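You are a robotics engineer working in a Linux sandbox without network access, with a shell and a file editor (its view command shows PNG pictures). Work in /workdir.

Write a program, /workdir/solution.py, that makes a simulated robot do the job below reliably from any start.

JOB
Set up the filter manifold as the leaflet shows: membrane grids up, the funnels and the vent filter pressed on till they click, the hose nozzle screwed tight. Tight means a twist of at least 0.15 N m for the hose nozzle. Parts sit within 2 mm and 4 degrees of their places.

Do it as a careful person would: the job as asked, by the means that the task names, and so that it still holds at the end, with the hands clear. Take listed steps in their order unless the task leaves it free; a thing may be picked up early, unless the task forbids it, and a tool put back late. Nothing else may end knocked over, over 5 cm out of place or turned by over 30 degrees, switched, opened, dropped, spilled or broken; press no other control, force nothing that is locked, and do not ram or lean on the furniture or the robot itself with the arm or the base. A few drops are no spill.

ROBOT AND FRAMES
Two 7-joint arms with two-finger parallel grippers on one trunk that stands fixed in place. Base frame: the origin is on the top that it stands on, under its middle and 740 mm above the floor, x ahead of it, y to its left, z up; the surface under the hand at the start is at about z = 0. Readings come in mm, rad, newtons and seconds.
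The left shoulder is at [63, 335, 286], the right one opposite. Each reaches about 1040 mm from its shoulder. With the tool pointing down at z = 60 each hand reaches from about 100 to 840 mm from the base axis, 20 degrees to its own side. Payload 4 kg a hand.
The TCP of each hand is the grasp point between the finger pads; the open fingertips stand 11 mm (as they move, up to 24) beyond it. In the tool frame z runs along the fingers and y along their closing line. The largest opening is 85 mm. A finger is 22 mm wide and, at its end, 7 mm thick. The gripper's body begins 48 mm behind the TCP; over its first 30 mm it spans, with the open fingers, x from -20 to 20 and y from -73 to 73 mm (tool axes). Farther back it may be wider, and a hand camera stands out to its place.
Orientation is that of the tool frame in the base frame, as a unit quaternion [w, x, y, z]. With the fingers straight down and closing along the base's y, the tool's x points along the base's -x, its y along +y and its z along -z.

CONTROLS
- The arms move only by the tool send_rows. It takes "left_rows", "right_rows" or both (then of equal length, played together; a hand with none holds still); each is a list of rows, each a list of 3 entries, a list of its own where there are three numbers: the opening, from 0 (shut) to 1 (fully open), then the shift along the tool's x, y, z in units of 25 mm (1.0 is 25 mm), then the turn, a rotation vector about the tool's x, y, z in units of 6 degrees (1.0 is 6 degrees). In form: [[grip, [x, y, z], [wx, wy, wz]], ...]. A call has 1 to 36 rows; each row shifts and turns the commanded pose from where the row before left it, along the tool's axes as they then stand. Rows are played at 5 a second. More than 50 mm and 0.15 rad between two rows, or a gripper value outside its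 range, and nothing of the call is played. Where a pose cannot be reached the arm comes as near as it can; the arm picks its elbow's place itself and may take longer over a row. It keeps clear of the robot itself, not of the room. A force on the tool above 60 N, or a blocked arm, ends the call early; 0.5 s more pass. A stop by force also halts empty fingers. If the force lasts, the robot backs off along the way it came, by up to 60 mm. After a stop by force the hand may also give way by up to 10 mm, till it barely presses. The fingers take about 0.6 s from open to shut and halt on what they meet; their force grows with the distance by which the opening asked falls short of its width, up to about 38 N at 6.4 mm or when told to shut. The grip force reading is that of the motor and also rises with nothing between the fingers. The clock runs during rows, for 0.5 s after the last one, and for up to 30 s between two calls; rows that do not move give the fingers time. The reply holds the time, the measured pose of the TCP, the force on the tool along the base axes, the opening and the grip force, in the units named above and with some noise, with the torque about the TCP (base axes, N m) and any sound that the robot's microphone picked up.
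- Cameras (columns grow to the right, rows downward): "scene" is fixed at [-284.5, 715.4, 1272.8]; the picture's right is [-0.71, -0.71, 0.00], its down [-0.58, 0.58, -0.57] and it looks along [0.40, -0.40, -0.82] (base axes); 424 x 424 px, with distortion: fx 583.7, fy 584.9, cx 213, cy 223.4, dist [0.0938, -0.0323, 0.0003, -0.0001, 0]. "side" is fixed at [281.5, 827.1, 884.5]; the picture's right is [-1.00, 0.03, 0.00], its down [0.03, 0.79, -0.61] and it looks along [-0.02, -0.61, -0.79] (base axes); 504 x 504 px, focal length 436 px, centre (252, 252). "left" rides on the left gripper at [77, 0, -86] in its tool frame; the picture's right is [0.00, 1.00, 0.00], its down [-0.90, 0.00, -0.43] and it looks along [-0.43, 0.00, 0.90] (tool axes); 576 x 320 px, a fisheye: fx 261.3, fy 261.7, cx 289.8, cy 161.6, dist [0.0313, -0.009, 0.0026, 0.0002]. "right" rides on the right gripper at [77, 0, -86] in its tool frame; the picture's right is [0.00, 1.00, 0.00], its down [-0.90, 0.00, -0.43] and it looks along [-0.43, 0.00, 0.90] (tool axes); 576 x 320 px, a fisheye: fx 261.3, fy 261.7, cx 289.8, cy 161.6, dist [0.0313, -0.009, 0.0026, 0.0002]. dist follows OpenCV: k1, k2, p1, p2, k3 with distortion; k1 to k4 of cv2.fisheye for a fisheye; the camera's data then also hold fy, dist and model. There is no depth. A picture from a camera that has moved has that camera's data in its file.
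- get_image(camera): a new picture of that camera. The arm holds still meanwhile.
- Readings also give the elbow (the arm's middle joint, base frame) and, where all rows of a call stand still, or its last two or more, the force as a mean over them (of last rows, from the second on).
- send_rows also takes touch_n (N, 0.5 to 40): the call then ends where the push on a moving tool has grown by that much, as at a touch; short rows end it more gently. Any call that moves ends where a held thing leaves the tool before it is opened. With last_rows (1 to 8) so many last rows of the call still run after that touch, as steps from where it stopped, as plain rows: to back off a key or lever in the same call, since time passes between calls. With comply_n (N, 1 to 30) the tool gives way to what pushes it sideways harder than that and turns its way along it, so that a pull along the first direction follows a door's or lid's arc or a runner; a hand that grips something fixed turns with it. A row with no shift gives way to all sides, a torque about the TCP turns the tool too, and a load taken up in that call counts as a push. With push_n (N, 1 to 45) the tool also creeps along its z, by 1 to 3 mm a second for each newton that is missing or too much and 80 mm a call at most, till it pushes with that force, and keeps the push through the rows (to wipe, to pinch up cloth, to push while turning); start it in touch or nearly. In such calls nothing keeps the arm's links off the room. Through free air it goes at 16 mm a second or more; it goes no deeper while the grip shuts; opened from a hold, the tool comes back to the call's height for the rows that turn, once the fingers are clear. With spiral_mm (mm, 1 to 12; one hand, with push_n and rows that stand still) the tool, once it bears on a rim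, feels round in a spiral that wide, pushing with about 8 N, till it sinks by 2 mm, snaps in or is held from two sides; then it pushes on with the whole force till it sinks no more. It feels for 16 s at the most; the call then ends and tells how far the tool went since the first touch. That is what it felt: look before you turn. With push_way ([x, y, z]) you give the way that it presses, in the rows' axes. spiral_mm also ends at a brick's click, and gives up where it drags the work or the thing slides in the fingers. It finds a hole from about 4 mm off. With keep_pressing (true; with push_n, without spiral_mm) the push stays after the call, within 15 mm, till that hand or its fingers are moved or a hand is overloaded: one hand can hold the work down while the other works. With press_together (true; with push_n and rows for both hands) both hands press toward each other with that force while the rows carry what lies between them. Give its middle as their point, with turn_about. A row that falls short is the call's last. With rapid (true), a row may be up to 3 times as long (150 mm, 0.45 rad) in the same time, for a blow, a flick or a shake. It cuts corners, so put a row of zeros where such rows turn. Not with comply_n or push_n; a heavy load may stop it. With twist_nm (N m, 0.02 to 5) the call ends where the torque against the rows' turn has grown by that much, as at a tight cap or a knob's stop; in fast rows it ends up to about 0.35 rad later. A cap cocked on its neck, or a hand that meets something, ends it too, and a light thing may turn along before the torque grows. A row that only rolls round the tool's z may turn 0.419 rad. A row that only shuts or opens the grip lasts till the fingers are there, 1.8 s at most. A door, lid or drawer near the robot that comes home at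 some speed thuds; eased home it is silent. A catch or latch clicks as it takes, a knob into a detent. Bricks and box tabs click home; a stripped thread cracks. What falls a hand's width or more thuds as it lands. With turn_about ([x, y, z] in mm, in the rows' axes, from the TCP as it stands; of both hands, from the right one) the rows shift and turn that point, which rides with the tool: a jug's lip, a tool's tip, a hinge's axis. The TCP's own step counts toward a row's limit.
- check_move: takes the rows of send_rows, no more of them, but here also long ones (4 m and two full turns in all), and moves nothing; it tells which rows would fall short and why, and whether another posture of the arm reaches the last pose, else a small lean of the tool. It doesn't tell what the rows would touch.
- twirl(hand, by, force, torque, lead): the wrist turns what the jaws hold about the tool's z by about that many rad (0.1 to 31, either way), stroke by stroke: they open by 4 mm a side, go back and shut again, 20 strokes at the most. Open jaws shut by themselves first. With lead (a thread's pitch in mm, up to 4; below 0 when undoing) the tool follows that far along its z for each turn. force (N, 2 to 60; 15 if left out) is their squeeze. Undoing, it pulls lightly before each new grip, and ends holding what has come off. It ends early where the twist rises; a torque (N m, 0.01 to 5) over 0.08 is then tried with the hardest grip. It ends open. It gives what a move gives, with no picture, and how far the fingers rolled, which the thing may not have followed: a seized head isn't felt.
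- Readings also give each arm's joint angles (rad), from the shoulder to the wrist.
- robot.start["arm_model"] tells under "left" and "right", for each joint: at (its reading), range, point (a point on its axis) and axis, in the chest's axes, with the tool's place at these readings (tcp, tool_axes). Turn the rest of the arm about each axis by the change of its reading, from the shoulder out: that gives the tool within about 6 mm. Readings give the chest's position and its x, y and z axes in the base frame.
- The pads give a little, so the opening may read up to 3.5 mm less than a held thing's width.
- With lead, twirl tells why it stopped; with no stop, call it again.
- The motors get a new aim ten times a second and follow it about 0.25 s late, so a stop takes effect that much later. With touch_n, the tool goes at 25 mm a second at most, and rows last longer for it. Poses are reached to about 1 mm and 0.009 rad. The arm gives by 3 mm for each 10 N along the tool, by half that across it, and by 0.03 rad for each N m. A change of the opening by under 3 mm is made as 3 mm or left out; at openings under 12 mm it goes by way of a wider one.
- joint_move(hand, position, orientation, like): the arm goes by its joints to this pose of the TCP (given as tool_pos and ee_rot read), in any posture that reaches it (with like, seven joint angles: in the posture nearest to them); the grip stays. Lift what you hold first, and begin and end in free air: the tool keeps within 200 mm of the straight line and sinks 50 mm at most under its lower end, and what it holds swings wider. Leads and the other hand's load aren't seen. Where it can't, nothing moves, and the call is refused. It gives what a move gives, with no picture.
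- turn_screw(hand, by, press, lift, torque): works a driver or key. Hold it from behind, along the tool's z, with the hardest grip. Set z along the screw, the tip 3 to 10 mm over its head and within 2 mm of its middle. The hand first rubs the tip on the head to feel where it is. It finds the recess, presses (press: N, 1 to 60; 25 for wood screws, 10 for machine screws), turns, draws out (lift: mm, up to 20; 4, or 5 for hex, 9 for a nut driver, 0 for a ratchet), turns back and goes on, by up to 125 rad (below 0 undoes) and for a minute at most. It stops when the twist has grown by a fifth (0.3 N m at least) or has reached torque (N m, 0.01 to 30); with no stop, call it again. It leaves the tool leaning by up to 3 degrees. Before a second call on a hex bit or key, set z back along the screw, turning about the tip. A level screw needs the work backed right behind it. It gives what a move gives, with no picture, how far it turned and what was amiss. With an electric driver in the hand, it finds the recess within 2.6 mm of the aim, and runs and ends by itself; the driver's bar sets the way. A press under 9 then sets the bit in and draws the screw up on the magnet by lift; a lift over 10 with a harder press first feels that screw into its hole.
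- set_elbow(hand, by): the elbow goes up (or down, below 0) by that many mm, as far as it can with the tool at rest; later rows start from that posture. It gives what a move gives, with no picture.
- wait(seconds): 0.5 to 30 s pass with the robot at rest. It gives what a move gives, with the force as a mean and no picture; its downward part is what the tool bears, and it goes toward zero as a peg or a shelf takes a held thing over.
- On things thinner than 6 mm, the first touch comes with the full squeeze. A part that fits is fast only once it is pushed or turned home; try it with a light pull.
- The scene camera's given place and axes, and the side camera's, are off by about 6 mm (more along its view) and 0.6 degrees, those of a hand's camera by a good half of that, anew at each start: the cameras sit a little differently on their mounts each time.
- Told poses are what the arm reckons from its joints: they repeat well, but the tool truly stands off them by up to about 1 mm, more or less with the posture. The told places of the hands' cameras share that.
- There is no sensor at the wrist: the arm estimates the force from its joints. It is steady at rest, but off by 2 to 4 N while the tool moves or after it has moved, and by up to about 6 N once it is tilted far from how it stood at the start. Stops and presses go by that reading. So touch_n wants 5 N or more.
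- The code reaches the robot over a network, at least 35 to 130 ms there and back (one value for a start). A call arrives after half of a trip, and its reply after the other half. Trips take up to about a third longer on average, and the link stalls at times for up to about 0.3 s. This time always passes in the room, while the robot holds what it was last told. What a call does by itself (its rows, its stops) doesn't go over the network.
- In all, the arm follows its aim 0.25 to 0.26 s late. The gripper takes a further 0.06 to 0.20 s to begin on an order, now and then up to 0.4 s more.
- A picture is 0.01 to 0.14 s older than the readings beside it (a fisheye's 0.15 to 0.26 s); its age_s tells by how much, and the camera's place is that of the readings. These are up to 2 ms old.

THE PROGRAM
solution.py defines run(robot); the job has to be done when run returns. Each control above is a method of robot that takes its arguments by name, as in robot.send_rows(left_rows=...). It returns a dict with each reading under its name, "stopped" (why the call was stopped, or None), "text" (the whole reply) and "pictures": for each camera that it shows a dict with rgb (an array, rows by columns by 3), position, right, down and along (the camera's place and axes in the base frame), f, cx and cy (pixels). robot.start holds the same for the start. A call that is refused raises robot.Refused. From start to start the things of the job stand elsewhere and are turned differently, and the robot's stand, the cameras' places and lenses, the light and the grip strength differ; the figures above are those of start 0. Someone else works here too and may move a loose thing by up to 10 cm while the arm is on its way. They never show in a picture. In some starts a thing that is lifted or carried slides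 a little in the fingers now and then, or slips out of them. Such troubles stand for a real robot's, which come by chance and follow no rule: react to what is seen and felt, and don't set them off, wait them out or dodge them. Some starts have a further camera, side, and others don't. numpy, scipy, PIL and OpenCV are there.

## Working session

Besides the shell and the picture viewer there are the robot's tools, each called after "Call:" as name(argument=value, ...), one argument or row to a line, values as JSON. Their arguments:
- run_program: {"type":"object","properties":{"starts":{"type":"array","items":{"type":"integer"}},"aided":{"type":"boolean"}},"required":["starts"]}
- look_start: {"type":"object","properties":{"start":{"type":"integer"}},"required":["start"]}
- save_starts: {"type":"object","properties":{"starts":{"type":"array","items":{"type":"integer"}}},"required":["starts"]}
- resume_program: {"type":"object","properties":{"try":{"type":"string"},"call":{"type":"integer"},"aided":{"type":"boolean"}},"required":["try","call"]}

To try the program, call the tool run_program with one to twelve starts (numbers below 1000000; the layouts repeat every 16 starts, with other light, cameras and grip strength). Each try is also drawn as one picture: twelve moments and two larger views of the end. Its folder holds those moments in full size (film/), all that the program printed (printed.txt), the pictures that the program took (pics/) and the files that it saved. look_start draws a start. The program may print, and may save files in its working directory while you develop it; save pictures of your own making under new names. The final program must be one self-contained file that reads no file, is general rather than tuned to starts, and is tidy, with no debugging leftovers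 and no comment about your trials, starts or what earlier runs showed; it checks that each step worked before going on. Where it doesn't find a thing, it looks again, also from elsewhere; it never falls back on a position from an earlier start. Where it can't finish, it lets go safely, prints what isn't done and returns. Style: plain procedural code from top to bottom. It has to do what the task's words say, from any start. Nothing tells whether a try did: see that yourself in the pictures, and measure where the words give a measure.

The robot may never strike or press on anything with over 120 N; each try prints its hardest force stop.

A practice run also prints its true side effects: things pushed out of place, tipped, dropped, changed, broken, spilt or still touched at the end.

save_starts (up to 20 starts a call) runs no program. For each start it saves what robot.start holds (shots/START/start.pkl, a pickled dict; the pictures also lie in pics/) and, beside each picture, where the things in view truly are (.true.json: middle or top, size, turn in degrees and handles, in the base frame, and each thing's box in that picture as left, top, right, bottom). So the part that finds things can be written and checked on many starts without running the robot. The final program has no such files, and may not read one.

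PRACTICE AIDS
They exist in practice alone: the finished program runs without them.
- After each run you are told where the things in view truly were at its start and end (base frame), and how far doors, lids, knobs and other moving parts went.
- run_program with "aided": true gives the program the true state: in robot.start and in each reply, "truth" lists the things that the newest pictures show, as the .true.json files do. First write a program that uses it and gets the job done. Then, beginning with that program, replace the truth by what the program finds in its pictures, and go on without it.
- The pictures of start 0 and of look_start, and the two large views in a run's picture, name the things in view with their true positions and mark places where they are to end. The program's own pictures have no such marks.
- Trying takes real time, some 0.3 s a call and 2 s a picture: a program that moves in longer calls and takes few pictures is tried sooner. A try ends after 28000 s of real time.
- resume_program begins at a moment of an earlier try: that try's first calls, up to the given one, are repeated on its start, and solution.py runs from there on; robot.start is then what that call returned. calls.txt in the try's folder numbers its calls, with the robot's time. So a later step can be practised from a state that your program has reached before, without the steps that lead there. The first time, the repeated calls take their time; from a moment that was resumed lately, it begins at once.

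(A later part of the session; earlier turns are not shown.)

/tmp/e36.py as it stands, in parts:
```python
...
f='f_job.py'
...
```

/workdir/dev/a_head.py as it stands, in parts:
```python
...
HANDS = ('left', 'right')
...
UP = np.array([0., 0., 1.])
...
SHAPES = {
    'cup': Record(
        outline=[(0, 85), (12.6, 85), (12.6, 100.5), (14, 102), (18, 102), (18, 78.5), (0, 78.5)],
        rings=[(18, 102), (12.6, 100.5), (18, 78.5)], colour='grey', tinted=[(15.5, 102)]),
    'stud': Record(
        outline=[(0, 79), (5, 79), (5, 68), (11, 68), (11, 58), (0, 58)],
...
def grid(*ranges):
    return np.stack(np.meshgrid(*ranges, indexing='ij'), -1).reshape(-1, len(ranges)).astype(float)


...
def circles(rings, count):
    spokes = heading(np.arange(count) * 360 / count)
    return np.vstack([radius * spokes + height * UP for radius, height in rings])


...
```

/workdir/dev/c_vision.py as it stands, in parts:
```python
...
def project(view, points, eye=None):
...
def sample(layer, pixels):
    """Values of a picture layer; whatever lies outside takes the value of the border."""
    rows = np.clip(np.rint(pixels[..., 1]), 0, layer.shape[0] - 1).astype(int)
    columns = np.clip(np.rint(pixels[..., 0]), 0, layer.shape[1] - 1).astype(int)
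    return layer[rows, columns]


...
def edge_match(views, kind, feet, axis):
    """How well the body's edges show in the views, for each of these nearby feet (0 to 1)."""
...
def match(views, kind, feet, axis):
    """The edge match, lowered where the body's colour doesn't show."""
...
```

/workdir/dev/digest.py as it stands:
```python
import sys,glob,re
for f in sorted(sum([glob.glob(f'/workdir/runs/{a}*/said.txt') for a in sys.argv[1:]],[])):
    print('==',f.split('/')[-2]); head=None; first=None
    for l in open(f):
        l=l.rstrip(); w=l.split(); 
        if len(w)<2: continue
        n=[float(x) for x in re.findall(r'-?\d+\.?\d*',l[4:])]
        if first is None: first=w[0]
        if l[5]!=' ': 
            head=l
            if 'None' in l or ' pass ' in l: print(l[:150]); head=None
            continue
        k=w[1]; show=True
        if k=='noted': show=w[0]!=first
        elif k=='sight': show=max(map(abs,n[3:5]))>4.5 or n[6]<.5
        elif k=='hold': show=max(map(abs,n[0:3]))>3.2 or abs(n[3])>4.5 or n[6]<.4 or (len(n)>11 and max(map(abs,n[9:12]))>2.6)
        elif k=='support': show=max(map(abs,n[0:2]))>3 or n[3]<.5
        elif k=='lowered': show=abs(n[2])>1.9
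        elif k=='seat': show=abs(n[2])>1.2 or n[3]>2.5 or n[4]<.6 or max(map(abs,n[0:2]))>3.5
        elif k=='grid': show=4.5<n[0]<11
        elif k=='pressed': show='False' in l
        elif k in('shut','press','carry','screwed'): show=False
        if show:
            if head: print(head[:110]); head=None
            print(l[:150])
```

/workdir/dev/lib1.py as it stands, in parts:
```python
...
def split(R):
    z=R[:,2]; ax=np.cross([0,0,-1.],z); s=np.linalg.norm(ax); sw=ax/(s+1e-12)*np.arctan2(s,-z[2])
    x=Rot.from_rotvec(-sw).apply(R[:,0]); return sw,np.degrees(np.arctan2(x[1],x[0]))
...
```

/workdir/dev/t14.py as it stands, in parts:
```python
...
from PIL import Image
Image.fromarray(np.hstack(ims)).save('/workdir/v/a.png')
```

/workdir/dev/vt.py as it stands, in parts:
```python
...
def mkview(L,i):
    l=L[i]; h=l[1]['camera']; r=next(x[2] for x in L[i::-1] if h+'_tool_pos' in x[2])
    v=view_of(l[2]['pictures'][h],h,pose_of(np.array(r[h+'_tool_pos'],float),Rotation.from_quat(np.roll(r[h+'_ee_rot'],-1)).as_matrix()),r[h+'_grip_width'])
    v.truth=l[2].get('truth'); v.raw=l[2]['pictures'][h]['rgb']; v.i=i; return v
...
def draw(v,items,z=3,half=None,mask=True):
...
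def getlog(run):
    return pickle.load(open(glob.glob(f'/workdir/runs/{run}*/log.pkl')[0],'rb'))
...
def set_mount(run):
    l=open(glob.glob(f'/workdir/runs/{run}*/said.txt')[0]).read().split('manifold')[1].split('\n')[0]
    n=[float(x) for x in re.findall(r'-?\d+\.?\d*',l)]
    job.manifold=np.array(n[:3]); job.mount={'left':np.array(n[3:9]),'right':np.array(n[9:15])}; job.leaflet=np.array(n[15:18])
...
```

```bash
cd /workdir/dev && python3 digest.py 025_start62 | cut -c1-170 | tail -90; tail -22 ../runs/025_start63/said.txt | cut -c1-220
```

```text
 170   PUT DOWN [350.0 0.00 0.00] False 0.00
 179   lowered [0.12 0.47 2.9 0.06 0.12 -0.02] [0.90 0.50 2.3] True False
 187   examine hose nozzle [350.0 0.00 20.0] [359.3 21.5 14.1] [0.27 -0.96 -0.02] 0.50 err [-1.1 0.30 -0.20] tilt 91 90
 187 hose nozzle -165 None t 413.7
 187   FREE UP False clear left 42.3 [364.9 1.3 29.7 15.5 0.00 -0.00] 0.00
 197   PUT DOWN [350.0 0.00 0.00] False 0.00
 214   examine hose nozzle [350.0 0.00 20.0] [339.2 14.8 14.6] [0.25 -0.97 -0.03] 0.46 err [-1.6 0.40 0.10] tilt 91 90
 214 hose nozzle -165 None t 470.8
 214   FREE UP False clear left 42.5 [344.4 -5.6 29.6 14.4 0.00 -0.00] 0.09
 222   PUT DOWN [350.0 0.00 0.00] False 0.00
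 236   examine hose nozzle [350.0 0.00 20.0] [348.0 16.7 13.5] [0.27 -0.96 0.02] 0.55 err [-1.4 -0.50 -0.20] tilt 89 90
 236 hose nozzle -165 None t 521.4
 236   FREE UP True direct right 48.0 [356.0 -12.1 27.1 -74.4 -41.1 0.00] 6.8
 246   PUT DOWN [350.0 50.0 0.00] True 4.0
 261   examine hose nozzle [350.0 50.0 20.0] [350.9 51.3 -0.28] [-0.00 -0.00 1.00] 0.78 err [0.90 0.20 -0.30] tilt 0 0
 289 vent filter 165 direct left -16.0 [156.6 484.5 45.5 60.0 -16.0 -0.00] 2.3 t 645.7
 298   DROPPED vent filter carry [237.9 402.6 141.5]
 307   likely 4 [216.0 436.0 27.0] 0.69 err [22.9 -33.4 141.0] tilt 0 0
 313   examine vent filter [216.0 436.0 27.0] [214.2 436.0 45.3] [-0.01 -0.01 -1.00] 0.89 err [-1.0 -0.10 -0.20] tilt 179 0
 313 vent filter 165 pass left 150.0 8.0 [216.2 443.8 37.2 75.0 -30.0 -0.00] 4.3 t 691.6
 340   taken 36.5 [-1.9 2.9 1.8] 35.5
 347   hold [-5.0 1.5 -0.04] [16.8 0.14 5.2] 0.38 0.75 35.5 err [-0.00 0.40 -1.8] tilt 18 179
 350   hold [7.5 -0.46 -0.32] [-18.3 0.44 -5.4] 0.80 0.82 35.5 err [-0.00 1.1 1.2] tilt 19 162
 380   pressed 19 30.1 False
 386   lowered [-0.40 1.4 26.0 -0.00 -0.00 -0.00] [2.2 -0.70 1.6] True False
 406   pressed 19 35.2 False
 414   examine vent filter [243.0 263.3 85.0] [242.3 263.7 107.5] [-0.02 -0.03 -1.00] 0.86 err [-0.10 0.10 -2.0] tilt 178 180
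 414 vent filter 165 pass left 165.0 8.0 [244.4 259.9 101.4 -59.8 -14.1 -1.6] 2.3 t 838.5
 441   taken 36.0 [-1.2 1.4 0.90] 36.0
 464 bung -100 direct left 0.00 [362.0 284.0 40.7 0.00 0.00 -0.00] 0.00 t 936.2
 481   DROPPED bung carry [272.6 86.7 169.0]
 490   likely 3 [292.0 132.0 14.0] 0.81 err [-19.4 -44.3 169.0] tilt 0 0
 496   examine bung [292.0 132.0 14.5] [290.5 131.5 -0.02] [0.02 0.00 1.00] 0.86 err [-1.2 0.50 -0.00] tilt 1 0
 534 bung 100 direct left -24.0 [208.7 405.9 43.2 30.0 -24.0 -0.00] 2.4 t 1055.4
 547   hold [-1.6 1.9 2.4] [-0.26 -0.65 0.12] 0.60 0.72 27.5 err [-0.30 3.3 -1.7] tilt 1 2
 551   lowered [0.78 1.2 11.8 -0.17 -0.29 -0.17] [0.30 0.80 -0.30] True False
 552   lowered [0.68 1.1 11.8 0.03 -0.24 -0.02] [0.10 0.00 -0.40] True False
 553   spiral [0.68 2.0 -1.4 0.58 -0.81 0.30] [0.20 -0.60 0.40] False
 556 filter base -100 direct left 0.00 [346.0 420.0 53.9 60.0 0.00 -0.00] 0.00 t 1092.1
 570   DROPPED filter base near [257.6 -1.3 170.0]
 570   LINE UP the held thing left the tool [0.45 -0.73 -32.4 -0.03 0.07 -0.00] [30 26 -39 108 20 54 56]
 584   likely 158 [480.0 16.0 24.0] 0.40 [468.0 -28.0 24.0] 0.37 [496.0 80.0 24.0] 0.37 [456.0 -146.0 24.0] 0.36 err [-0.40 0.70 82.0] tilt 0 0
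 590 filter base 0 direct left 0.00 [366.0 482.0 53.9 45.0 0.00 -0.00] 0.00 t 1186.4
 609   lowered [0.47 0.25 24.9 -0.25 0.15 -0.09] [-1.4 1.4 0.50] True False
 610   lowered [0.47 0.55 24.2 -0.26 -0.04 0.02] [0.20 0.10 -1.4] True False
 611   spiral [-1.7 1.2 -0.68 2.6 0.12 2.0] [8.8 -9.1 6.2] False
 637 membrane -100 direct right 0.00 [356.0 -252.0 45.6 60.0 0.00 -0.00] 0.00 t 1288.2
 656   DROPPED membrane near [258.7 -1.7 161.8]
 656   LINE UP the held thing left the tool [-0.06 -0.18 -4.6 0.23 0.14 0.02] [55 21 -4 111 2 48 -61]
 671   likely 151 [504.0 70.0 25.0] 0.29 [152.0 -194.0 25.0] 0.20 [454.0 -132.0 3.0] 0.18 [480.0 -120.0 25.0] 0.17 err [1.7 0.30 30.8] tilt 0 0
 721 funnel -100 direct left 0.00 [118.0 -196.0 62.0 15.0 0.00 -0.00] 0.47 t 1435.9
 727   sight funnel [117.5 -197.2 -0.06] [-0.51 -1.2 -0.06] 0.16 err [0.50 -0.20 -0.10] tilt 0 0
 738   likely 110 [118.0 -198.0 34.0] 0.58 [356.0 -204.0 28.0] 0.34 [354.0 -240.0 28.0] 0.30 [342.0 -294.0 28.0] 0.29 err [0.50 -0.20 33.9] tilt 0 0
 744   examine funnel [118.0 -198.0 34.0] [116.9 -196.4 -0.05] [0.02 -0.01 1.00] 0.62 err [0.70 0.10 -0.10] tilt 2 0
 744   ring 34.3 0.00
 744 funnel -100 direct left 0.00 [117.7 -196.9 62.0 15.0 0.00 -0.00] 0.52 t 1513.6
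 749   sight funnel [116.8 -196.1 -0.05] [-0.85 0.79 -0.05] 0.17 err [-0.20 0.90 -0.10] tilt 0 0
 760   likely 109 [118.0 -196.0 34.0] 0.59 [358.0 -204.0 28.0] 0.32 [346.0 -270.0 28.0] 0.30 [-12.0 -82.0 28.0] 0.27 err [-0.20 0.90 33.9] tilt 0 0
 766   examine funnel [118.0 -196.0 34.0] [117.4 -196.5 0.03] [-0.00 -0.00 1.00] 0.64 err [0.30 0.40 0.00] tilt 0 0
 766   ring 34.2 0.00
 766 funnel -100 direct left 0.00 [117.3 -196.6 62.0 15.0 0.00 -0.00] 0.52 t 1598.7
 771   sight funnel [116.3 -196.7 -0.04] [-0.99 -0.09 -0.04] 0.17 err [-0.70 0.30 -0.00] tilt 0 0
 782   likely 107 [118.0 -196.0 34.0] 0.60 [358.0 -202.0 28.0] 0.32 [342.0 -300.0 28.0] 0.30 [346.0 -264.0 28.0] 0.28 err [-0.70 0.30 34.0] tilt 0 0
 788   examine funnel [118.0 -196.0 34.0] [117.2 -196.4 0.32] [-0.00 -0.00 1.00] 0.64 err [0.10 0.60 0.30] tilt 0 0
 788   ring 34.2 0.00
 788 funnel -100 direct left 0.00 [117.1 -196.4 62.0 15.0 0.00 -0.00] 0.52 t 1684.5
 793   sight funnel [116.1 -196.1 0.04] [-1.0 0.37 0.04] 0.10 err [-0.90 0.90 0.00] tilt 0 0
 804   likely 104 [118.0 -196.0 34.0] 0.60 [358.0 -202.0 28.0] 0.32 [352.0 -240.0 28.0] 0.29 [344.0 -298.0 28.0] 0.29 err [-0.90 0.90 34.0] tilt 0 0
 810   examine funnel [118.0 -196.0 34.0] [117.4 -196.5 -0.12] [-0.00 -0.00 1.00] 0.64 err [0.30 0.40 -0.10] tilt 0 0
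 810   ring 34.2 0.00
 810 funnel -100 direct left 0.00 [117.3 -196.6 62.0 15.0 0.00 -0.00] 0.52 t 1770.5
 815   sight funnel [116.1 -196.2 0.03] [-1.2 0.40 0.03] 0.12 err [-0.90 0.80 0.00] tilt 0 0
 826   likely 110 [118.0 -196.0 34.0] 0.60 [356.0 -204.0 28.0] 0.34 [342.0 -296.0 28.0] 0.30 [354.0 -240.0 28.0] 0.30 err [-0.90 0.80 34.0] tilt 0 0
 832   examine funnel [118.0 -196.0 34.0] [117.4 -196.3 0.20] [-0.00 -0.00 1.00] 0.64 err [0.30 0.60 0.20] tilt 0 0
 832   ring 34.2 0.00
 832 funnel -100 direct left 0.00 [117.3 -196.4 62.0 15.0 0.00 -0.00] 0.51 t 1856.7
 838   sight funnel [116.0 -196.6 0.03] [-1.3 -0.26 0.03] 0.09 err [-1.0 0.40 0.00] tilt 0 0
 850   likely 104 [118.0 -196.0 34.0] 0.59 [358.0 -204.0 28.0] 0.33 [342.0 -296.0 28.0] 0.31 [352.0 -262.0 28.0] 0.28 err [-1.0 0.40 34.0] tilt 0 0
 856   examine funnel [118.0 -196.0 34.0] [117.2 -196.6 0.10] [-0.00 -0.00 1.00] 0.64 err [0.20 0.40 0.10] tilt 0 0
 856   ring 33.6 0.00
 856 funnel -100 direct left 0.00 [117.2 -196.6 62.0 15.0 0.00 -0.00] 0.53 t 1942.6
 861   sight funnel [115.8 -196.7 0.02] [-1.4 -0.06 0.02] 0.13 err [-1.2 0.30 0.00] tilt 0 0
 872   likely 111 [118.0 -196.0 34.0] 0.58 [356.0 -204.0 28.0] 0.34 [342.0 -296.0 28.0] 0.31 [352.0 -240.0 28.0] 0.29 err [-1.2 0.30 34.0] tilt 0 0
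 878   examine funnel [118.0 -196.0 34.0] [117.4 -196.3 -0.02] [-0.00 -0.00 1.00] 0.65 err [0.30 0.60 -0.00] tilt 0 0
 878   ring 34.8 0.00
 878 funnel -100 direct left 0.00 [117.3 -196.4 62.0 15.0 0.00 -0.00] 0.52 t 2022.0
 884   sight funnel [117.8 -196.8 -0.08] [0.53 -0.42 -0.08] 0.15 err [0.80 0.20 -0.10] tilt 0 0
 895   likely 110 [118.0 -196.0 34.0] 0.60 [358.0 -202.0 28.0] 0.31 [342.0 -300.0 28.0] 0.30 [346.0 -262.0 28.0] 0.29 err [0.80 0.20 33.9] tilt 0 0
 901   examine funnel [118.0 -196.0 34.0] [117.3 -196.5 -0.61] [0.01 -0.00 1.00] 0.64 err [0.50 0.50 -0.60] tilt 0 0
 901   ring 34.7 0.00
 442   carry 150
 446   hold [-0.40 0.43 0.03] [-0.30 -0.05 0.00] 0.83 0.82 48.0 err [0.40 0.70 -0.80] tilt 0 0
 446   support bung [-1.5 -0.49 -0.00] 0.95
 449   lowered [0.45 0.18 -0.30 0.28 0.05 0.05] [-2.4 -0.80 0.80] True False
 452   seat [0.38 0.35 -0.68] 0.64 0.96 err [-0.20 1.2 -0.70] tilt 1 0
 452 filter base 0 direct left 0.00 [372.0 478.0 53.9 0.00 0.00 -0.00] 0.00 t 905.0
 455   sight filter base [371.7 476.2 5.0] [-0.29 -1.8 0.00] 0.83 err [-1.3 0.20 0.00] tilt 0 0
 462   shut 48.0 40.7 [-0.90 0.60 -0.30]
 463   carry 150
 466   hold [-0.13 0.67 0.05] [-0.37 0.04 0.00] 0.86 0.84 48.0 err [0.20 1.1 -0.00] tilt 1 0
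 466   support bung [-0.00 -0.53 0.01] 0.96
 469   lowered [0.69 0.88 -0.04 0.03 -0.02 -0.07] [3.8 -0.90 -0.40] True False
 472   seat [1.4 0.85 -0.53] 0.68 0.95 err [0.70 1.2 -0.50] tilt 1 0
 472 filter base 100 pass left 180.0 0.00 [339.1 31.2 27.4 -0.00 -0.00 -0.00] 2.3 t 942.6
 475   sight filter base [338.7 31.3 46.1] [-0.39 0.06 0.12] 0.88 err [-0.30 1.3 0.10] tilt 180 180
 480   shut 47.5 40.7 [-0.70 -0.70 -0.60]
 488   hold [1.1 1.3 -2.4] [-0.29 -0.79 -0.01] 0.68 0.74 47.5 err [-0.70 3.0 0.80] tilt 91 90
 494   taken 47.5 [-1.1 0.90 2.9] 47.5
 497   REFUSED joint_move it found no way there; nothing moved [-3 23 -6 129 -91 88 2]
 497   swing refused [330.0 -100.0 380.0 46.8 0.00 0.00]
 497   carry 100
 497   REFUSED send_rows row 7 steps farther than a row can; nothing moved [-56 0 13 102 0 78 0]
```

```bash
cd /workdir/dev && grep -B3 -A4 "swing refused" ../runs/01[67]*/said.txt ../runs/020*/said.txt ../runs/025*/said.txt | sed 's/.*runs.//; s/said.txt//' | cut -c1-170 | head -120
```

```text
016_start42/- 303   sight bung [194.6 332.8 0.02] [0.57 0.82 0.02] 0.85 err [-0.40 -0.20 0.00] tilt 0 0
016_start42/- 311   shut 28.0 27.1 [-2.2 -1.5 0.10]
016_start42/- 312   carry 150
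016_start42/: 313   swing refused [228.0 277.3 379.6 120.0 24.1 0.22]
016_start42/- 316   hold [0.40 -0.12 0.00] [0.67 -0.12 0.30] 0.90 0.88 28.0 err [-0.20 -0.20 0.90] tilt 1 1
016_start42/- 316   support cup [0.71 1.2 -0.00] 0.71
016_start42/- 323   lowered [-0.58 -0.57 0.98 0.02 -0.04 0.15] [-0.20 -0.80 0.80] True False
016_start42/- 326   seat [-1.3 -0.91 0.42] 1.7 0.95 err [-1.2 0.20 0.40] tilt 2 0
--
016_start42/-1231   sight funnel [204.3 -259.3 -0.27] [0.25 0.74 -0.27] 0.75 err [-0.70 -1.3 -0.30] tilt 0 0
016_start42/-1234   shut 56.0 27.1 [-0.30 1.1 2.5]
016_start42/-1235   carry 275
016_start42/:1236   swing refused [198.9 -237.7 379.9 -74.7 8.3 0.02]
016_start42/-1239   hold [-0.02 0.55 1.4] [0.10 0.06 0.01] 0.63 0.64 56.0 err [-1.4 -0.90 -0.30] tilt 0 0
016_start42/-1239   support filter base [0.32 -0.04 -0.00] 0.84
016_start42/-1239   grid 28.6
016_start42/-1245   lowered [0.33 -0.53 -0.72 -0.09 -0.07 0.07] [-0.70 -0.60 1.5] True False
--
016_start44/- 245   sight vent filter [220.1 295.9 5.0] [2.1 -2.1 -0.01] 0.89 err [0.10 -1.1 -0.50] tilt 0 0
016_start44/- 253   shut 35.6 35.6 [0.70 -0.40 -1.1]
016_start44/- 254   carry 125
016_start44/: 255   swing refused [215.1 274.2 380.4 74.9 8.1 0.33]
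016_start44/- 258   hold [-0.04 -0.08 0.02] [0.41 0.29 0.06] 0.80 0.79 35.6 err [0.20 -0.70 -0.50] tilt 1 1
016_start44/- 258   support socket [0.77 -1.8 -0.00] 0.80
016_start44/- 266   lowered [0.35 -0.14 -0.72 -0.29 -0.08 -0.38] [1.0 1.2 0.20] True True
016_start44/- 266   pressed 0 0.20 True
--
016_start45/- 738   shut 53.7 35.2 [1.2 -0.80 1.7]
016_start45/- 742   hold [-6.5 -0.83 0.35] [-0.07 0.01 -3.0] 0.33 0.50 53.7 err [2.5 -7.3 -2.6] tilt 59 59
016_start45/- 748   taken 54.3 [-0.10 3.2 -0.30] 53.7
016_start45/: 751   swing refused [330.0 100.0 380.0 -46.8 0.00 0.00]
016_start45/- 755   hold [2.8 -0.30 -10.7] [0.40 0.39 0.01] 0.41 0.55 54.3 err [1.4 -2.4 4.9] tilt 1 0
016_start45/- 755   support filter base [-0.50 0.99 0.00] 0.72
016_start45/- 755   grid 40.2
016_start45/- 758   lowered [0.10 -0.31 9.3 -0.05 0.68 0.03] [-0.30 -0.30 2.3] True False
--
017_start49/:  38   swing refused [211.4 14.4 379.5 -158.9 0.15 0.20]
017_start49/-  55 manifold [217.6 -87.2 93.3] l[2.7 -0.84 -6.2 -0.06 -0.40 -0.12] r[-2.1 3.3 -0.26 -0.11 0.02 -0.14] [482.0 -80.0 12.0]
017_start49/-  55   noted bung [184.0 218.0 0.00] 0.82
017_start49/-  55   noted bung [126.0 226.0 0.00] 0.80
017_start49/-  55   noted bung [116.0 148.0 0.00] 0.73
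--
017_start50/:  39   swing refused [251.3 1.0 379.6 -165.3 -0.00 -0.00]
017_start50/-  56 manifold [249.8 107.7 90.8] l[0.82 0.66 -6.1 -0.29 -0.27 0.09] r[-1.3 -0.50 -2.0 -0.30 -0.40 0.23] [474.0 96.0 9.0]
017_start50/-  56   noted bung [302.0 412.0 0.00] 0.81
017_start50/-  56   noted bung [146.0 436.0 0.00] 0.78
017_start50/-  56   noted bung [112.0 262.0 0.00] 0.77
--
017_start51/:  40   swing refused [232.0 11.9 379.5 -161.5 0.11 -0.02]
017_start51/-  57 manifold [222.3 -88.4 87.0] l[-1.2 3.2 -3.9 -0.10 0.01 -0.18] r[0.22 -1.1 6.7 -0.10 0.23 -0.11] [458.0 -240.0 12.0]
017_start51/-  57   noted bung [246.0 336.0 0.00] 0.80
017_start51/-  57   noted bung [238.0 174.0 0.00] 0.79
017_start51/-  57   noted bung [116.0 196.0 0.00] 0.75
--
017_start51/- 335   sight bung [123.1 192.1 -0.01] [2.6 0.06 -0.01] 0.88 err [1.1 0.10 -0.00] tilt 0 0
017_start51/- 343   shut 26.9 32.3 [1.3 0.40 1.4]
017_start51/- 344   carry 150
017_start51/: 345   swing refused [146.3 192.1 380.5 0.21 -8.0 -0.21]
017_start51/- 348   hold [0.69 -0.27 0.10] [0.39 -0.04 -0.05] 0.73 0.69 26.4 err [1.1 0.60 0.50] tilt 1 0
017_start51/- 348   support cup [1.00 -0.05 -0.01] 0.76
017_start51/- 352   lowered [-0.29 0.20 0.69 0.30 -0.06 0.08] [0.90 0.00 2.2] True False
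017_start51/- 355   seat [1.1 -0.17 1.3] 1.1 0.98 err [1.9 0.60 1.3] tilt 1 0
--
020_start55/- 172   pressed 3 10.3 True
020_start55/- 183   sight bung [291.0 513.7 -0.05] [-1.0 -0.25 -0.05] 0.88 err [-0.00 -0.30 -0.00] tilt 0 0
020_start55/- 191   shut 26.0 35.7 [0.10 1.4 1.1]
020_start55/: 193   swing refused [250.7 442.2 379.9 60.0 31.8 0.13]
020_start55/: 210   swing refused [54.4 137.4 351.8 18.2 32.1 0.04]
020_start55/- 224   HIDDEN bung [185.2 85.4 0.00] [-131.3 19.5 0.00] 0.00 [173.1 88.7 26.1 165.0 -45.0 0.00]
020_start55/: 225   swing refused [37.6 135.3 368.0 125.5 -24.4 -0.08]
020_start55/- 239   likely 2 [70.0 196.0 15.0] 0.69 err [102.9 -97.1 -20.1] tilt 0 180
020_start55/- 245   examine bung [70.0 196.0 15.5] [70.2 195.7 30.6] [-0.01 -0.00 -1.00] 0.78 err [2.0 -0.40 0.60] tilt 179 180
020_start55/- 248   TRAVEL None [371.5 289.4 -204.3 131.1 24.8 -2.4] [147 -14 10 125 -10 91 -34]
020_start55/- 251   TRAVEL None [179.8 68.1 -203.2 81.3 12.5 -1.0] [164 -74 -27 116 -37 118 -175]
--
020_start55/- 260   TRAVEL None [14.9 -2.6 -203.8 -98.6 1.2 -0.01] [175 -63 -58 94 -56 118 46]
020_start55/- 264   sight bung [336.1 602.6 0.02] [0.14 -1.4 0.02] 0.91 err [1.1 -1.4 0.00] tilt 0 0
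020_start55/- 272   shut 26.0 35.8 [-1.6 0.60 2.1]
020_start55/: 274   swing refused [312.4 604.4 337.7 0.12 8.3 -0.01]
020_start55/- 307   HIDDEN bung [250.7 350.9 0.00] [139.6 -17.8 0.00] 0.00 [263.1 347.5 27.6 345.0 -30.0 0.00]
020_start55/- 319   likely 3 [252.0 530.0 14.0] 0.85 err [40.6 -206.7 -102.1] tilt 0 0
020_start55/- 327   examine bung [252.0 530.0 14.5] [254.0 530.3 0.29] [-0.02 0.01 1.00] 0.85 err [1.6 -1.6 0.30] tilt 1 0
020_start55/- 327 bung -100 direct left 0.00 [253.6 530.4 40.7 0.00 0.00 -0.00] 0.20 t 611.2
020_start55/: 328   swing refused [212.7 597.5 380.5 119.9 -19.9 -0.07]
020_start55/- 331   sight bung [252.6 530.3 -0.05] [-1.0 -0.16 -0.05] 0.90 err [0.60 -1.7 -0.10] tilt 0 0
020_start55/- 336   shut 26.0 36.4 [-1.8 1.8 0.70]
020_start55/- 337   carry 150
020_start55/: 338   swing refused [252.3 529.9 380.5 0.00 -0.23 0.11]
020_start55/- 340   CARRY fell short [-51.3 -228.9 -217.0 0.00 0.00 0.34] [175 16 -176 112 1 83 9]
020_start55/- 340   carry 100
020_start55/: 341   swing refused [257.9 343.7 379.7 -0.11 -0.11 -0.34]
020_start55/- 343   CARRY fell short [-50.7 -226.4 -250.3 -116.9 -0.15 1.5] [176 16 -175 107 0 89 12]
020_start55/- 343   carry 100
020_start55/: 344   swing refused [258.4 340.8 380.2 -3.1 0.03 -1.1]
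020_start55/- 346   CARRY fell short [-49.5 -224.1 -250.9 -84.4 -0.53 1.7] [176 16 -175 107 0 89 15]
020_start55/- 346   carry 100
020_start55/: 347   swing refused [257.4 338.6 380.1 -5.6 0.41 -1.4]
020_start55/- 349   CARRY fell short [-48.9 -221.9 -252.2 -53.3 -0.22 2.2] [176 16 -175 106 0 90 15]
020_start55/: 350   swing refused [256.8 336.2 379.0 -6.7 0.11 -1.8]
020_start55/: 353   swing refused [257.6 332.9 380.2 -6.6 0.47 -2.2]
020_start55/: 356   swing refused [258.9 330.4 379.9 -6.6 0.62 -2.8]
020_start55/: 359   swing refused [259.9 328.5 379.5 -6.6 0.30 -3.2]
020_start55/: 362   swing refused [261.3 325.9 380.4 -6.6 0.66 -3.5]
020_start55/: 365   swing refused [263.4 324.2 380.3 -6.2 0.91 -4.2]
020_start55/: 368   swing refused [265.2 321.4 379.9 -6.2 0.80 -4.2]
020_start55/: 371   swing refused [266.4 319.0 381.0 -6.0 0.95 -4.9]
020_start55/: 374   swing refused [268.0 316.6 380.1 -5.5 1.1 -5.6]
020_start55/: 377   swing refused [268.0 314.4 380.0 -5.5 1.1 -5.6]
020_start55/: 380   swing refused [270.4 312.2 379.7 -5.4 1.2 -6.3]
020_start55/: 383   swing refused [271.3 310.5 380.6 -5.5 1.0 -6.7]
020_start55/: 386   swing refused [273.6 308.4 379.9 -5.5 1.4 -7.1]
020_start55/: 389   swing refused [273.6 306.6 379.9 -5.1 1.4 -7.7]
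020_start55/: 392   swing refused [275.2 304.4 379.9 -5.0 1.5 -7.7]
020_start55/: 395   swing refused [276.7 303.0 379.8 -5.0 1.4 -7.6]
020_start55/: 398   swing refused [277.3 302.0 379.8 -5.1 1.5 -8.4]
020_start55/: 401   swing refused [277.9 301.2 380.4 -4.9 1.5 -8.4]
020_start55/: 404   swing refused [278.1 299.5 380.2 -4.5 1.6 -8.4]
020_start55/: 407   swing refused [279.4 298.6 379.1 -4.4 1.6 -9.1]
020_start55/: 410   swing refused [279.5 297.0 380.0 -4.5 1.7 -9.1]
020_start55/: 413   swing refused [280.4 296.6 379.6 -4.5 1.7 -9.1]
```

```bash
cd /workdir/dev && cat > t42.py <<'E'
from vt import *
run='025_start62'; L=getlog(run); set_mount(run)
ims=[]
for i in (726,748):
    v=mkview(L,i); f=np.array([117,-196.5,0.])
    print(edge_match([v],'funnel',f[None],UP), match([v],'funnel',f[None],UP))
    px=project(v,f+circles(SHAPES['funnel'].tinted,12)); print(sample(v.rgb,px).round(2)[::3], sample(v.cues['clear'],px).round(2), sample(v.free,px)*1)
    ims.append(draw(v,[('funnel',f,UP)],z=2)); ims.append(cv2.resize((np.dstack([v.cues['clear']]*3)*255).astype(np.uint8),None,fx=2,fy=2))
cv2.imwrite('/workdir/v/a.png',np.vstack(ims[:2])[...,::-1])
E
python3 t42.py
```

```text
[0.58] [0.13]
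[[0.86 0.73 0.67]
 [1.12 0.94 0.86]
 [1.06 0.84 0.72]
 [1.26 1.   0.86]
 [0.91 0.76 0.68]
 [1.16 0.98 0.88]
 [1.04 0.87 0.78]
 [1.12 0.94 0.84]] [0.39 0.74 0.48 0.19 0.   0.   0.   0.   0.   0.   0.34 0.19 0.   0.   0.   0.   0.39 0.   0.   0.03 0.   0.   0.   0.  ] [1 1 1 1 1 1 1 1 1 1 1 1 1 1 1 1 1 1 1 1 1 1 1 1]
[0.53] [0.2]
[[0.63 0.55 0.53]
 [1.16 0.99 0.9 ]
 [1.12 0.88 0.75]
 [1.3  1.03 0.88]
 [0.94 0.79 0.72]
 [1.16 0.97 0.87]
 [1.08 0.91 0.81]
 [1.15 0.96 0.86]] [1.   1.   0.57 0.21 0.   0.   0.   0.   0.   0.   0.35 0.84 0.12 0.02 0.   0.   0.33 0.06 0.   0.   0.   0.   0.   0.  ] [1 1 1 1 1 1 1 1 1 1 1 1 1 1 1 1 1 1 1 1 1 1 1 1]
```

View /workdir/v/a.png

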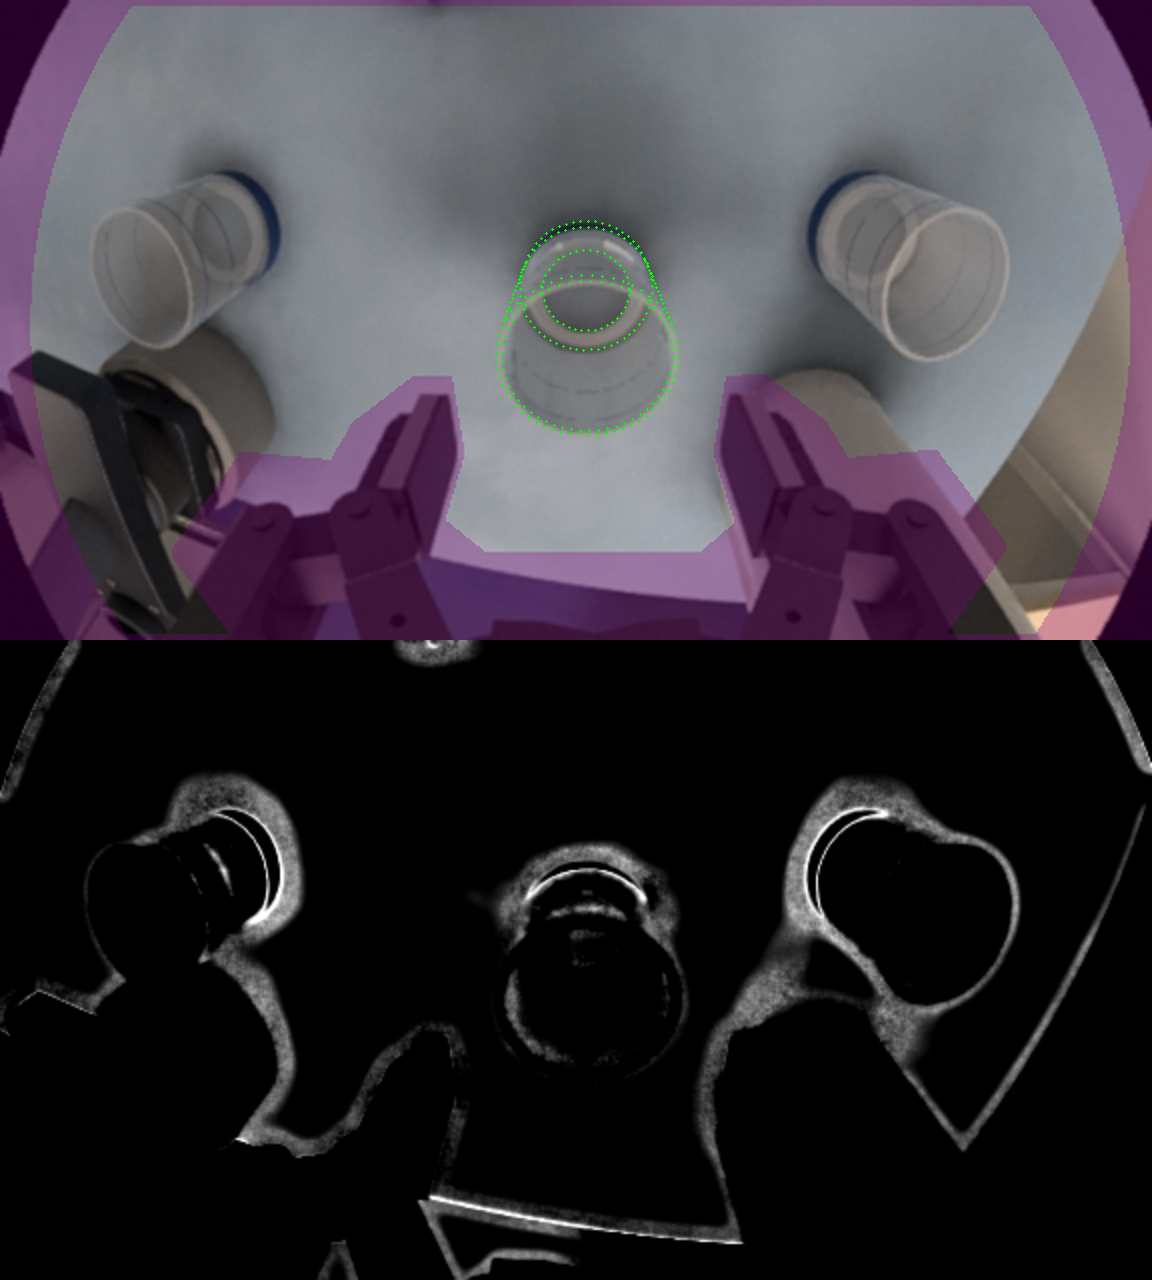

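```bash
cd /workdir/dev && export OMP_NUM_THREADS=1 && cat > t43.py <<'E'
from vt import *
spots=grid(np.arange(-20,381,10),np.arange(-700,701,10),[0])
for run in sys.argv[1:]:
  for d in sorted(glob.glob(f'/workdir/runs/{run}*')):
    r=d.split('/')[-1]; L=getlog(r); R={h:[] for h in HANDS}
    for i,l in enumerate(L):
        if l[0]!='get_image' or i%2: continue
        v=mkview(L,i); rgb=v.raw.astype(np.float32)
        bl=(rgb[...,2]-rgb[...,0])/(rgb[...,2]+rgb[...,0]+10); t=(bl>.06)&(bl<.25)&(rgb[...,1]>75)
        old=np.median(rgb[t],axis=0) if t.sum()>5000 else np.float32([115,140,160])
        px=project(v,spots); ok=sample(v.free,px); c=sample(rgb,px)[ok]
        if len(c)<50: R[v.hand].append((0,0,0,0,len(c))); continue
        new=np.median(c,axis=0)
        R[v.hand].append((old[2]/old[0],new[2]/new[0],old[1]/new[1],t.sum(),len(c)))
    for h in HANDS:
        a=np.array(R[h]); q=lambda x:np.percentile(x,[0,10,50,90,100]).round(2)
        print(r,h[0],'old',q(a[:,0]),'new',q(a[:,1]),'g',q(a[:,2])[[0,2,4]],'n',int(a[:,3].min()),int(a[:,4].min()))
E
python3 t43.py 014 016 017 024 025
```

```text
014_start33 l old [1.31 1.32 1.32 1.33 1.34] new [1.14 1.19 1.26 1.29 1.31] g [1.04 1.1  1.16] n 75324 818
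014_start33 r old [1.3  1.31 1.31 1.32 1.33] new [1.22 1.23 1.27 1.3  1.31] g [0.97 1.03 1.15] n 80993 903
014_start34 l old [1.19 1.19 1.2  1.22 1.22] new [1.09 1.1  1.16 1.18 1.19] g [0.92 1.02 1.08] n 68030 920
014_start34 r old [1.18 1.21 1.21 1.23 1.23] new [1.13 1.14 1.16 1.18 1.18] g [0.95 1.   1.12] n 57876 920
014_start35 l old [1.25 1.25 1.26 1.27 1.27] new [1.18 1.19 1.22 1.24 1.24] g [0.96 1.06 1.07] n 77212 829
014_start35 r old [1.23 1.24 1.26 1.27 1.28] new [1.12 1.13 1.2  1.24 1.25] g [0.98 1.02 1.16] n 70901 1392
014_start36 l old [1.26 1.26 1.27 1.29 1.29] new [1.18 1.19 1.22 1.26 1.27] g [0.94 1.04 1.13] n 83956 970
014_start36 r old [1.39 1.4  1.41 1.42 1.42] new [1.28 1.32 1.38 1.4  1.4 ] g [0.83 1.03 1.17] n 75837 920
014_start37 l old [1.2  1.21 1.21 1.23 1.24] new [1.06 1.09 1.15 1.19 1.2 ] g [0.89 1.05 1.15] n 73161 542
014_start37 r old [1.3  1.3  1.3  1.31 1.31] new [1.18 1.2  1.22 1.24 1.24] g [1.01 1.03 1.1 ] n 60047 2790
014_start38 l old [1.15 1.15 1.16 1.17 1.17] new [1.   1.04 1.12 1.14 1.16] g [0.97 1.03 1.11] n 55012 1176
014_start38 r old [1.28 1.29 1.3  1.3  1.31] new [1.21 1.22 1.26 1.27 1.28] g [0.93 1.02 1.08] n 64219 924
014_start39 l old [1.15 1.16 1.16 1.17 1.18] new [1.06 1.09 1.12 1.15 1.16] g [0.94 1.02 1.1 ] n 69517 1029
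014_start39 r old [1.15 1.16 1.17 1.18 1.18] new [1.07 1.07 1.09 1.12 1.13] g [0.97 1.   1.2 ] n 39173 932
014_start40 l old [1.23 1.24 1.25 1.26 1.27] new [1.05 1.17 1.2  1.23 1.23] g [0.95 1.02 1.09] n 55284 1024
014_start40 r old [1.23 1.24 1.25 1.25 1.25] new [1.15 1.15 1.19 1.23 1.25] g [0.99 1.02 1.06] n 62068 1369
016_start42 l old [1.25 1.27 1.29 1.3  1.3 ] new [1.19 1.21 1.24 1.27 1.29] g [0.91 1.03 1.11] n 27027 327
016_start42 r old [1.35 1.39 1.43 1.45 1.46] new [1.32 1.37 1.4  1.43 1.45] g [0.89 0.98 1.06] n 80331 767
016_start43 l old [1.36 1.38 1.39 1.4  1.41] new [1.29 1.31 1.36 1.38 1.39] g [0.96 1.01 1.08] n 79749 1008
016_start43 r old [1.35 1.35 1.36 1.37 1.38] new [1.28 1.29 1.32 1.34 1.36] g [1.   1.03 1.11] n 89716 926
016_start44 l old [1.16 1.17 1.18 1.2  1.2 ] new [1.1  1.12 1.15 1.17 1.18] g [0.84 1.   1.13] n 86808 835
016_start44 r old [1.19 1.2  1.21 1.22 1.23] new [1.09 1.14 1.17 1.19 1.21] g [0.93 1.01 1.14] n 69968 395
016_start45 l old [1.2  1.22 1.22 1.24 1.24] new [1.07 1.1  1.18 1.21 1.23] g [0.88 1.01 1.21] n 76293 775
016_start45 r old [1.16 1.16 1.18 1.19 1.22] new [1.   1.08 1.14 1.17 1.22] g [0.98 1.06 1.89] n 19665 1066
017_start48 l old [1.14 1.15 1.39 1.39 1.39] new [0.87 1.02 1.06 1.09 1.09] g [0.93 1.26 1.59] n 44 903
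017_start48 r old [1.15 1.16 1.16 1.18 1.39] new [1.02 1.07 1.1  1.12 1.14] g [0.98 1.04 1.57] n 1102 314
017_start49 l old [1.2  1.21 1.21 1.22 1.23] new [1.09 1.12 1.16 1.19 1.2 ] g [1.   1.08 1.11] n 67856 1429
017_start49 r old [1.2  1.2  1.21 1.22 1.23] new [1.1  1.11 1.17 1.19 1.63] g [1.01 1.05 2.01] n 6940 784
017_start50 l old [1.3  1.31 1.31 1.32 1.32] new [1.23 1.24 1.29 1.3  1.31] g [1.   1.03 1.05] n 89365 887
017_start50 r old [1.31 1.31 1.32 1.32 1.33] new [1.24 1.28 1.3  1.31 1.31] g [0.99 1.02 1.09] n 69320 862
017_start51 l old [1.26 1.29 1.3  1.32 1.32] new [1.07 1.21 1.26 1.28 1.29] g [0.96 1.05 1.32] n 61453 1112
017_start51 r old [1.32 1.35 1.38 1.39 1.4 ] new [1.13 1.25 1.32 1.36 1.76] g [0.91 1.02 2.29] n 4793 442
024_start53 l old [1.24 1.25 1.27 1.28 1.29] new [1.11 1.13 1.18 1.23 1.25] g [0.94 1.05 1.21] n 76597 544
024_start53 r old [1.4  1.41 1.45 1.46 1.48] new [1.3  1.36 1.43 1.45 1.45] g [0.94 1.02 1.14] n 86343 919
024_start57 l old [1.25 1.26 1.27 1.28 1.28] new [1.19 1.2  1.24 1.24 1.25] g [0.97 1.03 1.1 ] n 83438 983
024_start57 r old [1.27 1.28 1.3  1.31 1.32] new [1.16 1.23 1.27 1.28 1.29] g [0.98 1.02 1.09] n 66263 1076
024_start58 l old [1.25 1.25 1.26 1.26 1.27] new [1.16 1.17 1.22 1.24 1.24] g [0.99 1.04 1.09] n 79514 1008
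024_start58 r old [1.21 1.21 1.22 1.23 1.23] new [1.12 1.13 1.17 1.2  1.21] g [0.99 1.02 1.12] n 95398 991
024_start59 l old [1.25 1.25 1.27 1.28 1.29] new [1.16 1.19 1.24 1.26 1.26] g [0.99 1.03 1.1 ] n 84289 953
024_start59 r old [1.18 1.18 1.19 1.21 1.21] new [1.07 1.09 1.15 1.17 1.18] g [0.99 1.02 1.11] n 80491 915
025_start60 l old [1.19 1.19 1.2  1.21 1.22] new [1.11 1.12 1.16 1.18 1.19] g [0.91 1.04 1.14] n 27696 832
025_start60 r old [1.22 1.22 1.23 1.24 1.26] new [1.04 1.07 1.18 1.22 1.67] g [0.88 1.04 2.35] n 15146 53
025_start61 l old [0.   1.25 1.26 1.28 1.29] new [0.   1.13 1.23 1.25 1.27] g [0.   1.04 1.12] n 0 0
025_start61 r old [1.29 1.29 1.3  1.31 1.32] new [1.19 1.21 1.25 1.29 1.31] g [0.97 1.02 1.21] n 14467 272
025_start62 l old [1.39 1.39 1.39 1.39 1.39] new [0.85 0.99 1.06 1.07 1.09] g [0.88 1.03 1.21] n 23 608
025_start62 r old [1.29 1.29 1.3  1.32 1.32] new [1.1  1.19 1.25 1.29 1.29] g [1.   1.03 1.12] n 81445 911
025_start63 l old [1.14 1.14 1.15 1.17 1.17] new [0.94 1.03 1.1  1.13 1.13] g [0.84 0.97 1.07] n 24857 841
025_start63 r old [1.16 1.17 1.19 1.2  1.2 ] new [0.94 1.03 1.13 1.15 1.16] g [0.97 1.03 1.45] n 43809 1143
```

```bash
cd /workdir/dev && export OMP_NUM_THREADS=1 && cat > t43.py <<'E'
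from vt import *
spots=grid(np.arange(-20,381,10),np.arange(-700,701,10),[0])
for run in sys.argv[1:]:
  for d in sorted(glob.glob(f'/workdir/runs/{run}*')):
    r=d.split('/')[-1]; L=getlog(r); R={h:[] for h in HANDS}
    for i,l in enumerate(L):
        if l[0]!='get_image' or i%2: continue
        v=mkview(L,i); rgb=v.raw.astype(np.float32)
        bl=(rgb[...,2]-rgb[...,0])/(rgb[...,2]+rgb[...,0]+10); t=(bl>.06)&(bl<.25)&(rgb[...,1]>75)
        old=np.median(rgb[t],axis=0) if t.sum()>5000 else np.float32([115,140,160])
        px=project(v,spots); ok=sample(v.free,px); c=sample(rgb,px)[ok]
        if len(c)<500: continue
        b=c[:,2]-c[:,0]; sel=b>=np.percentile(b,50)
        new=np.median(c[sel],axis=0)
        R[v.hand].append((old[2]/old[0],new[2]/new[0],old[1],new[1],len(c)))
    for h in HANDS:
        a=np.array(R[h]); q=lambda x:np.percentile(x,[0,50,100]).round(2)
        print(r,h[0],'old',q(a[:,0]),'new',q(a[:,1]),'g',q(a[:,2]),q(a[:,3]))
E
python3 t43.py 016 017 024 025
```

```text
016_start42 l old [1.25 1.29 1.3 ] new [1.22 1.28 1.3 ] g [ 92. 104. 115.] [ 97. 107. 122.]
016_start42 r old [1.35 1.43 1.46] new [1.39 1.43 1.47] g [111.  123.5 138. ] [115.  136.5 150. ]
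016_start43 l old [1.36 1.39 1.41] new [1.37 1.38 1.4 ] g [114. 122. 133.] [117. 127. 138.]
016_start43 r old [1.35 1.36 1.38] new [1.34 1.36 1.38] g [100. 109. 119.] [102.  116.5 125. ]
016_start44 l old [1.16 1.18 1.2 ] new [1.16 1.18 1.51] g [137. 154. 183.] [ 84. 161. 186.]
016_start44 r old [1.19 1.21 1.23] new [1.18 1.2  1.22] g [114. 128. 140.] [114. 133. 150.]
016_start45 l old [1.2  1.22 1.24] new [1.17 1.21 1.24] g [114. 126. 143.] [116. 132. 148.]
016_start45 r old [1.16 1.18 1.22] new [1.15 1.17 1.46] g [104. 115. 125.] [ 44. 117. 135.]
017_start48 l old [1.14 1.39 1.39] new [1.04 1.1  1.12] g [ 88. 140. 140.] [ 84. 107. 129.]
017_start48 r old [1.15 1.16 1.18] new [1.13 1.15 1.17] g [101. 112. 121.] [ 83.  110.5 127. ]
017_start49 l old [1.2  1.21 1.23] new [1.19 1.21 1.22] g [104.  118.5 123. ] [103. 119. 124.]
017_start49 r old [1.2  1.21 1.23] new [1.19 1.21 1.64] g [120. 131. 149.] [ 75. 129. 151.]
017_start50 l old [1.3  1.31 1.32] new [1.29 1.3  1.31] g [175. 191. 211.] [179.   195.75 213.  ]
017_start50 r old [1.31 1.32 1.33] new [1.29 1.31 1.33] g [126. 143. 154.] [132. 147. 160.]
017_start51 l old [1.26 1.3  1.32] new [1.26 1.29 1.31] g [112.  127.5 138. ] [111.  132.5 141. ]
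017_start51 r old [1.32 1.38 1.4 ] new [1.24 1.37 1.4 ] g [ 98. 112. 140.] [ 99.  118.5 141. ]
024_start53 l old [1.24 1.27 1.29] new [1.24 1.26 1.29] g [130. 144. 158.] [132. 152. 173.]
024_start53 r old [1.4  1.45 1.48] new [1.45 1.46 1.47] g [123. 130. 146.] [140. 150. 159.]
024_start57 l old [1.25 1.27 1.28] new [1.26 1.27 1.27] g [106.  112.5 118. ] [105. 114. 125.]
024_start57 r old [1.27 1.3  1.32] new [1.26 1.3  1.31] g [136. 146. 164.] [144. 154. 175.]
024_start58 l old [1.25 1.26 1.27] new [1.24 1.25 1.26] g [140. 148. 173.] [142. 152. 175.]
024_start58 r old [1.21 1.22 1.23] new [1.19 1.21 1.23] g [134. 146. 152.] [138.  154.5 164. ]
024_start59 l old [1.25 1.27 1.29] new [1.25 1.26 1.28] g [123.  133.5 146. ] [127. 135. 148.]
024_start59 r old [1.18 1.19 1.21] new [1.17 1.18 1.2 ] g [118.  124.5 136. ] [126. 132. 143.]
025_start60 l old [1.19 1.2  1.22] new [1.18 1.2  1.21] g [133. 153. 174.] [143. 162. 177.]
025_start60 r old [1.22 1.23 1.25] new [1.2  1.23 1.26] g [100. 120. 138.] [116. 128. 142.]
025_start61 l old [1.25 1.26 1.29] new [1.07 1.26 1.28] g [119. 130. 142.] [111. 133. 160.]
025_start61 r old [1.29 1.3  1.32] new [1.29 1.3  1.33] g [114.  131.5 148. ] [111.  140.5 155. ]
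025_start62 l old [1.39 1.39 1.39] new [1.05 1.09 1.1 ] g [140. 140. 140.] [127. 145. 163.]
025_start62 r old [1.29 1.3  1.32] new [1.27 1.29 1.31] g [107. 128. 143.] [121. 136. 147.]
025_start63 l old [1.14 1.15 1.17] new [1.12 1.14 1.15] g [123. 143. 158.] [136. 153. 174.]
025_start63 r old [1.16 1.19 1.2 ] new [1.16 1.18 1.2 ] g [131. 140. 154.] [138.  143.5 158. ]
```

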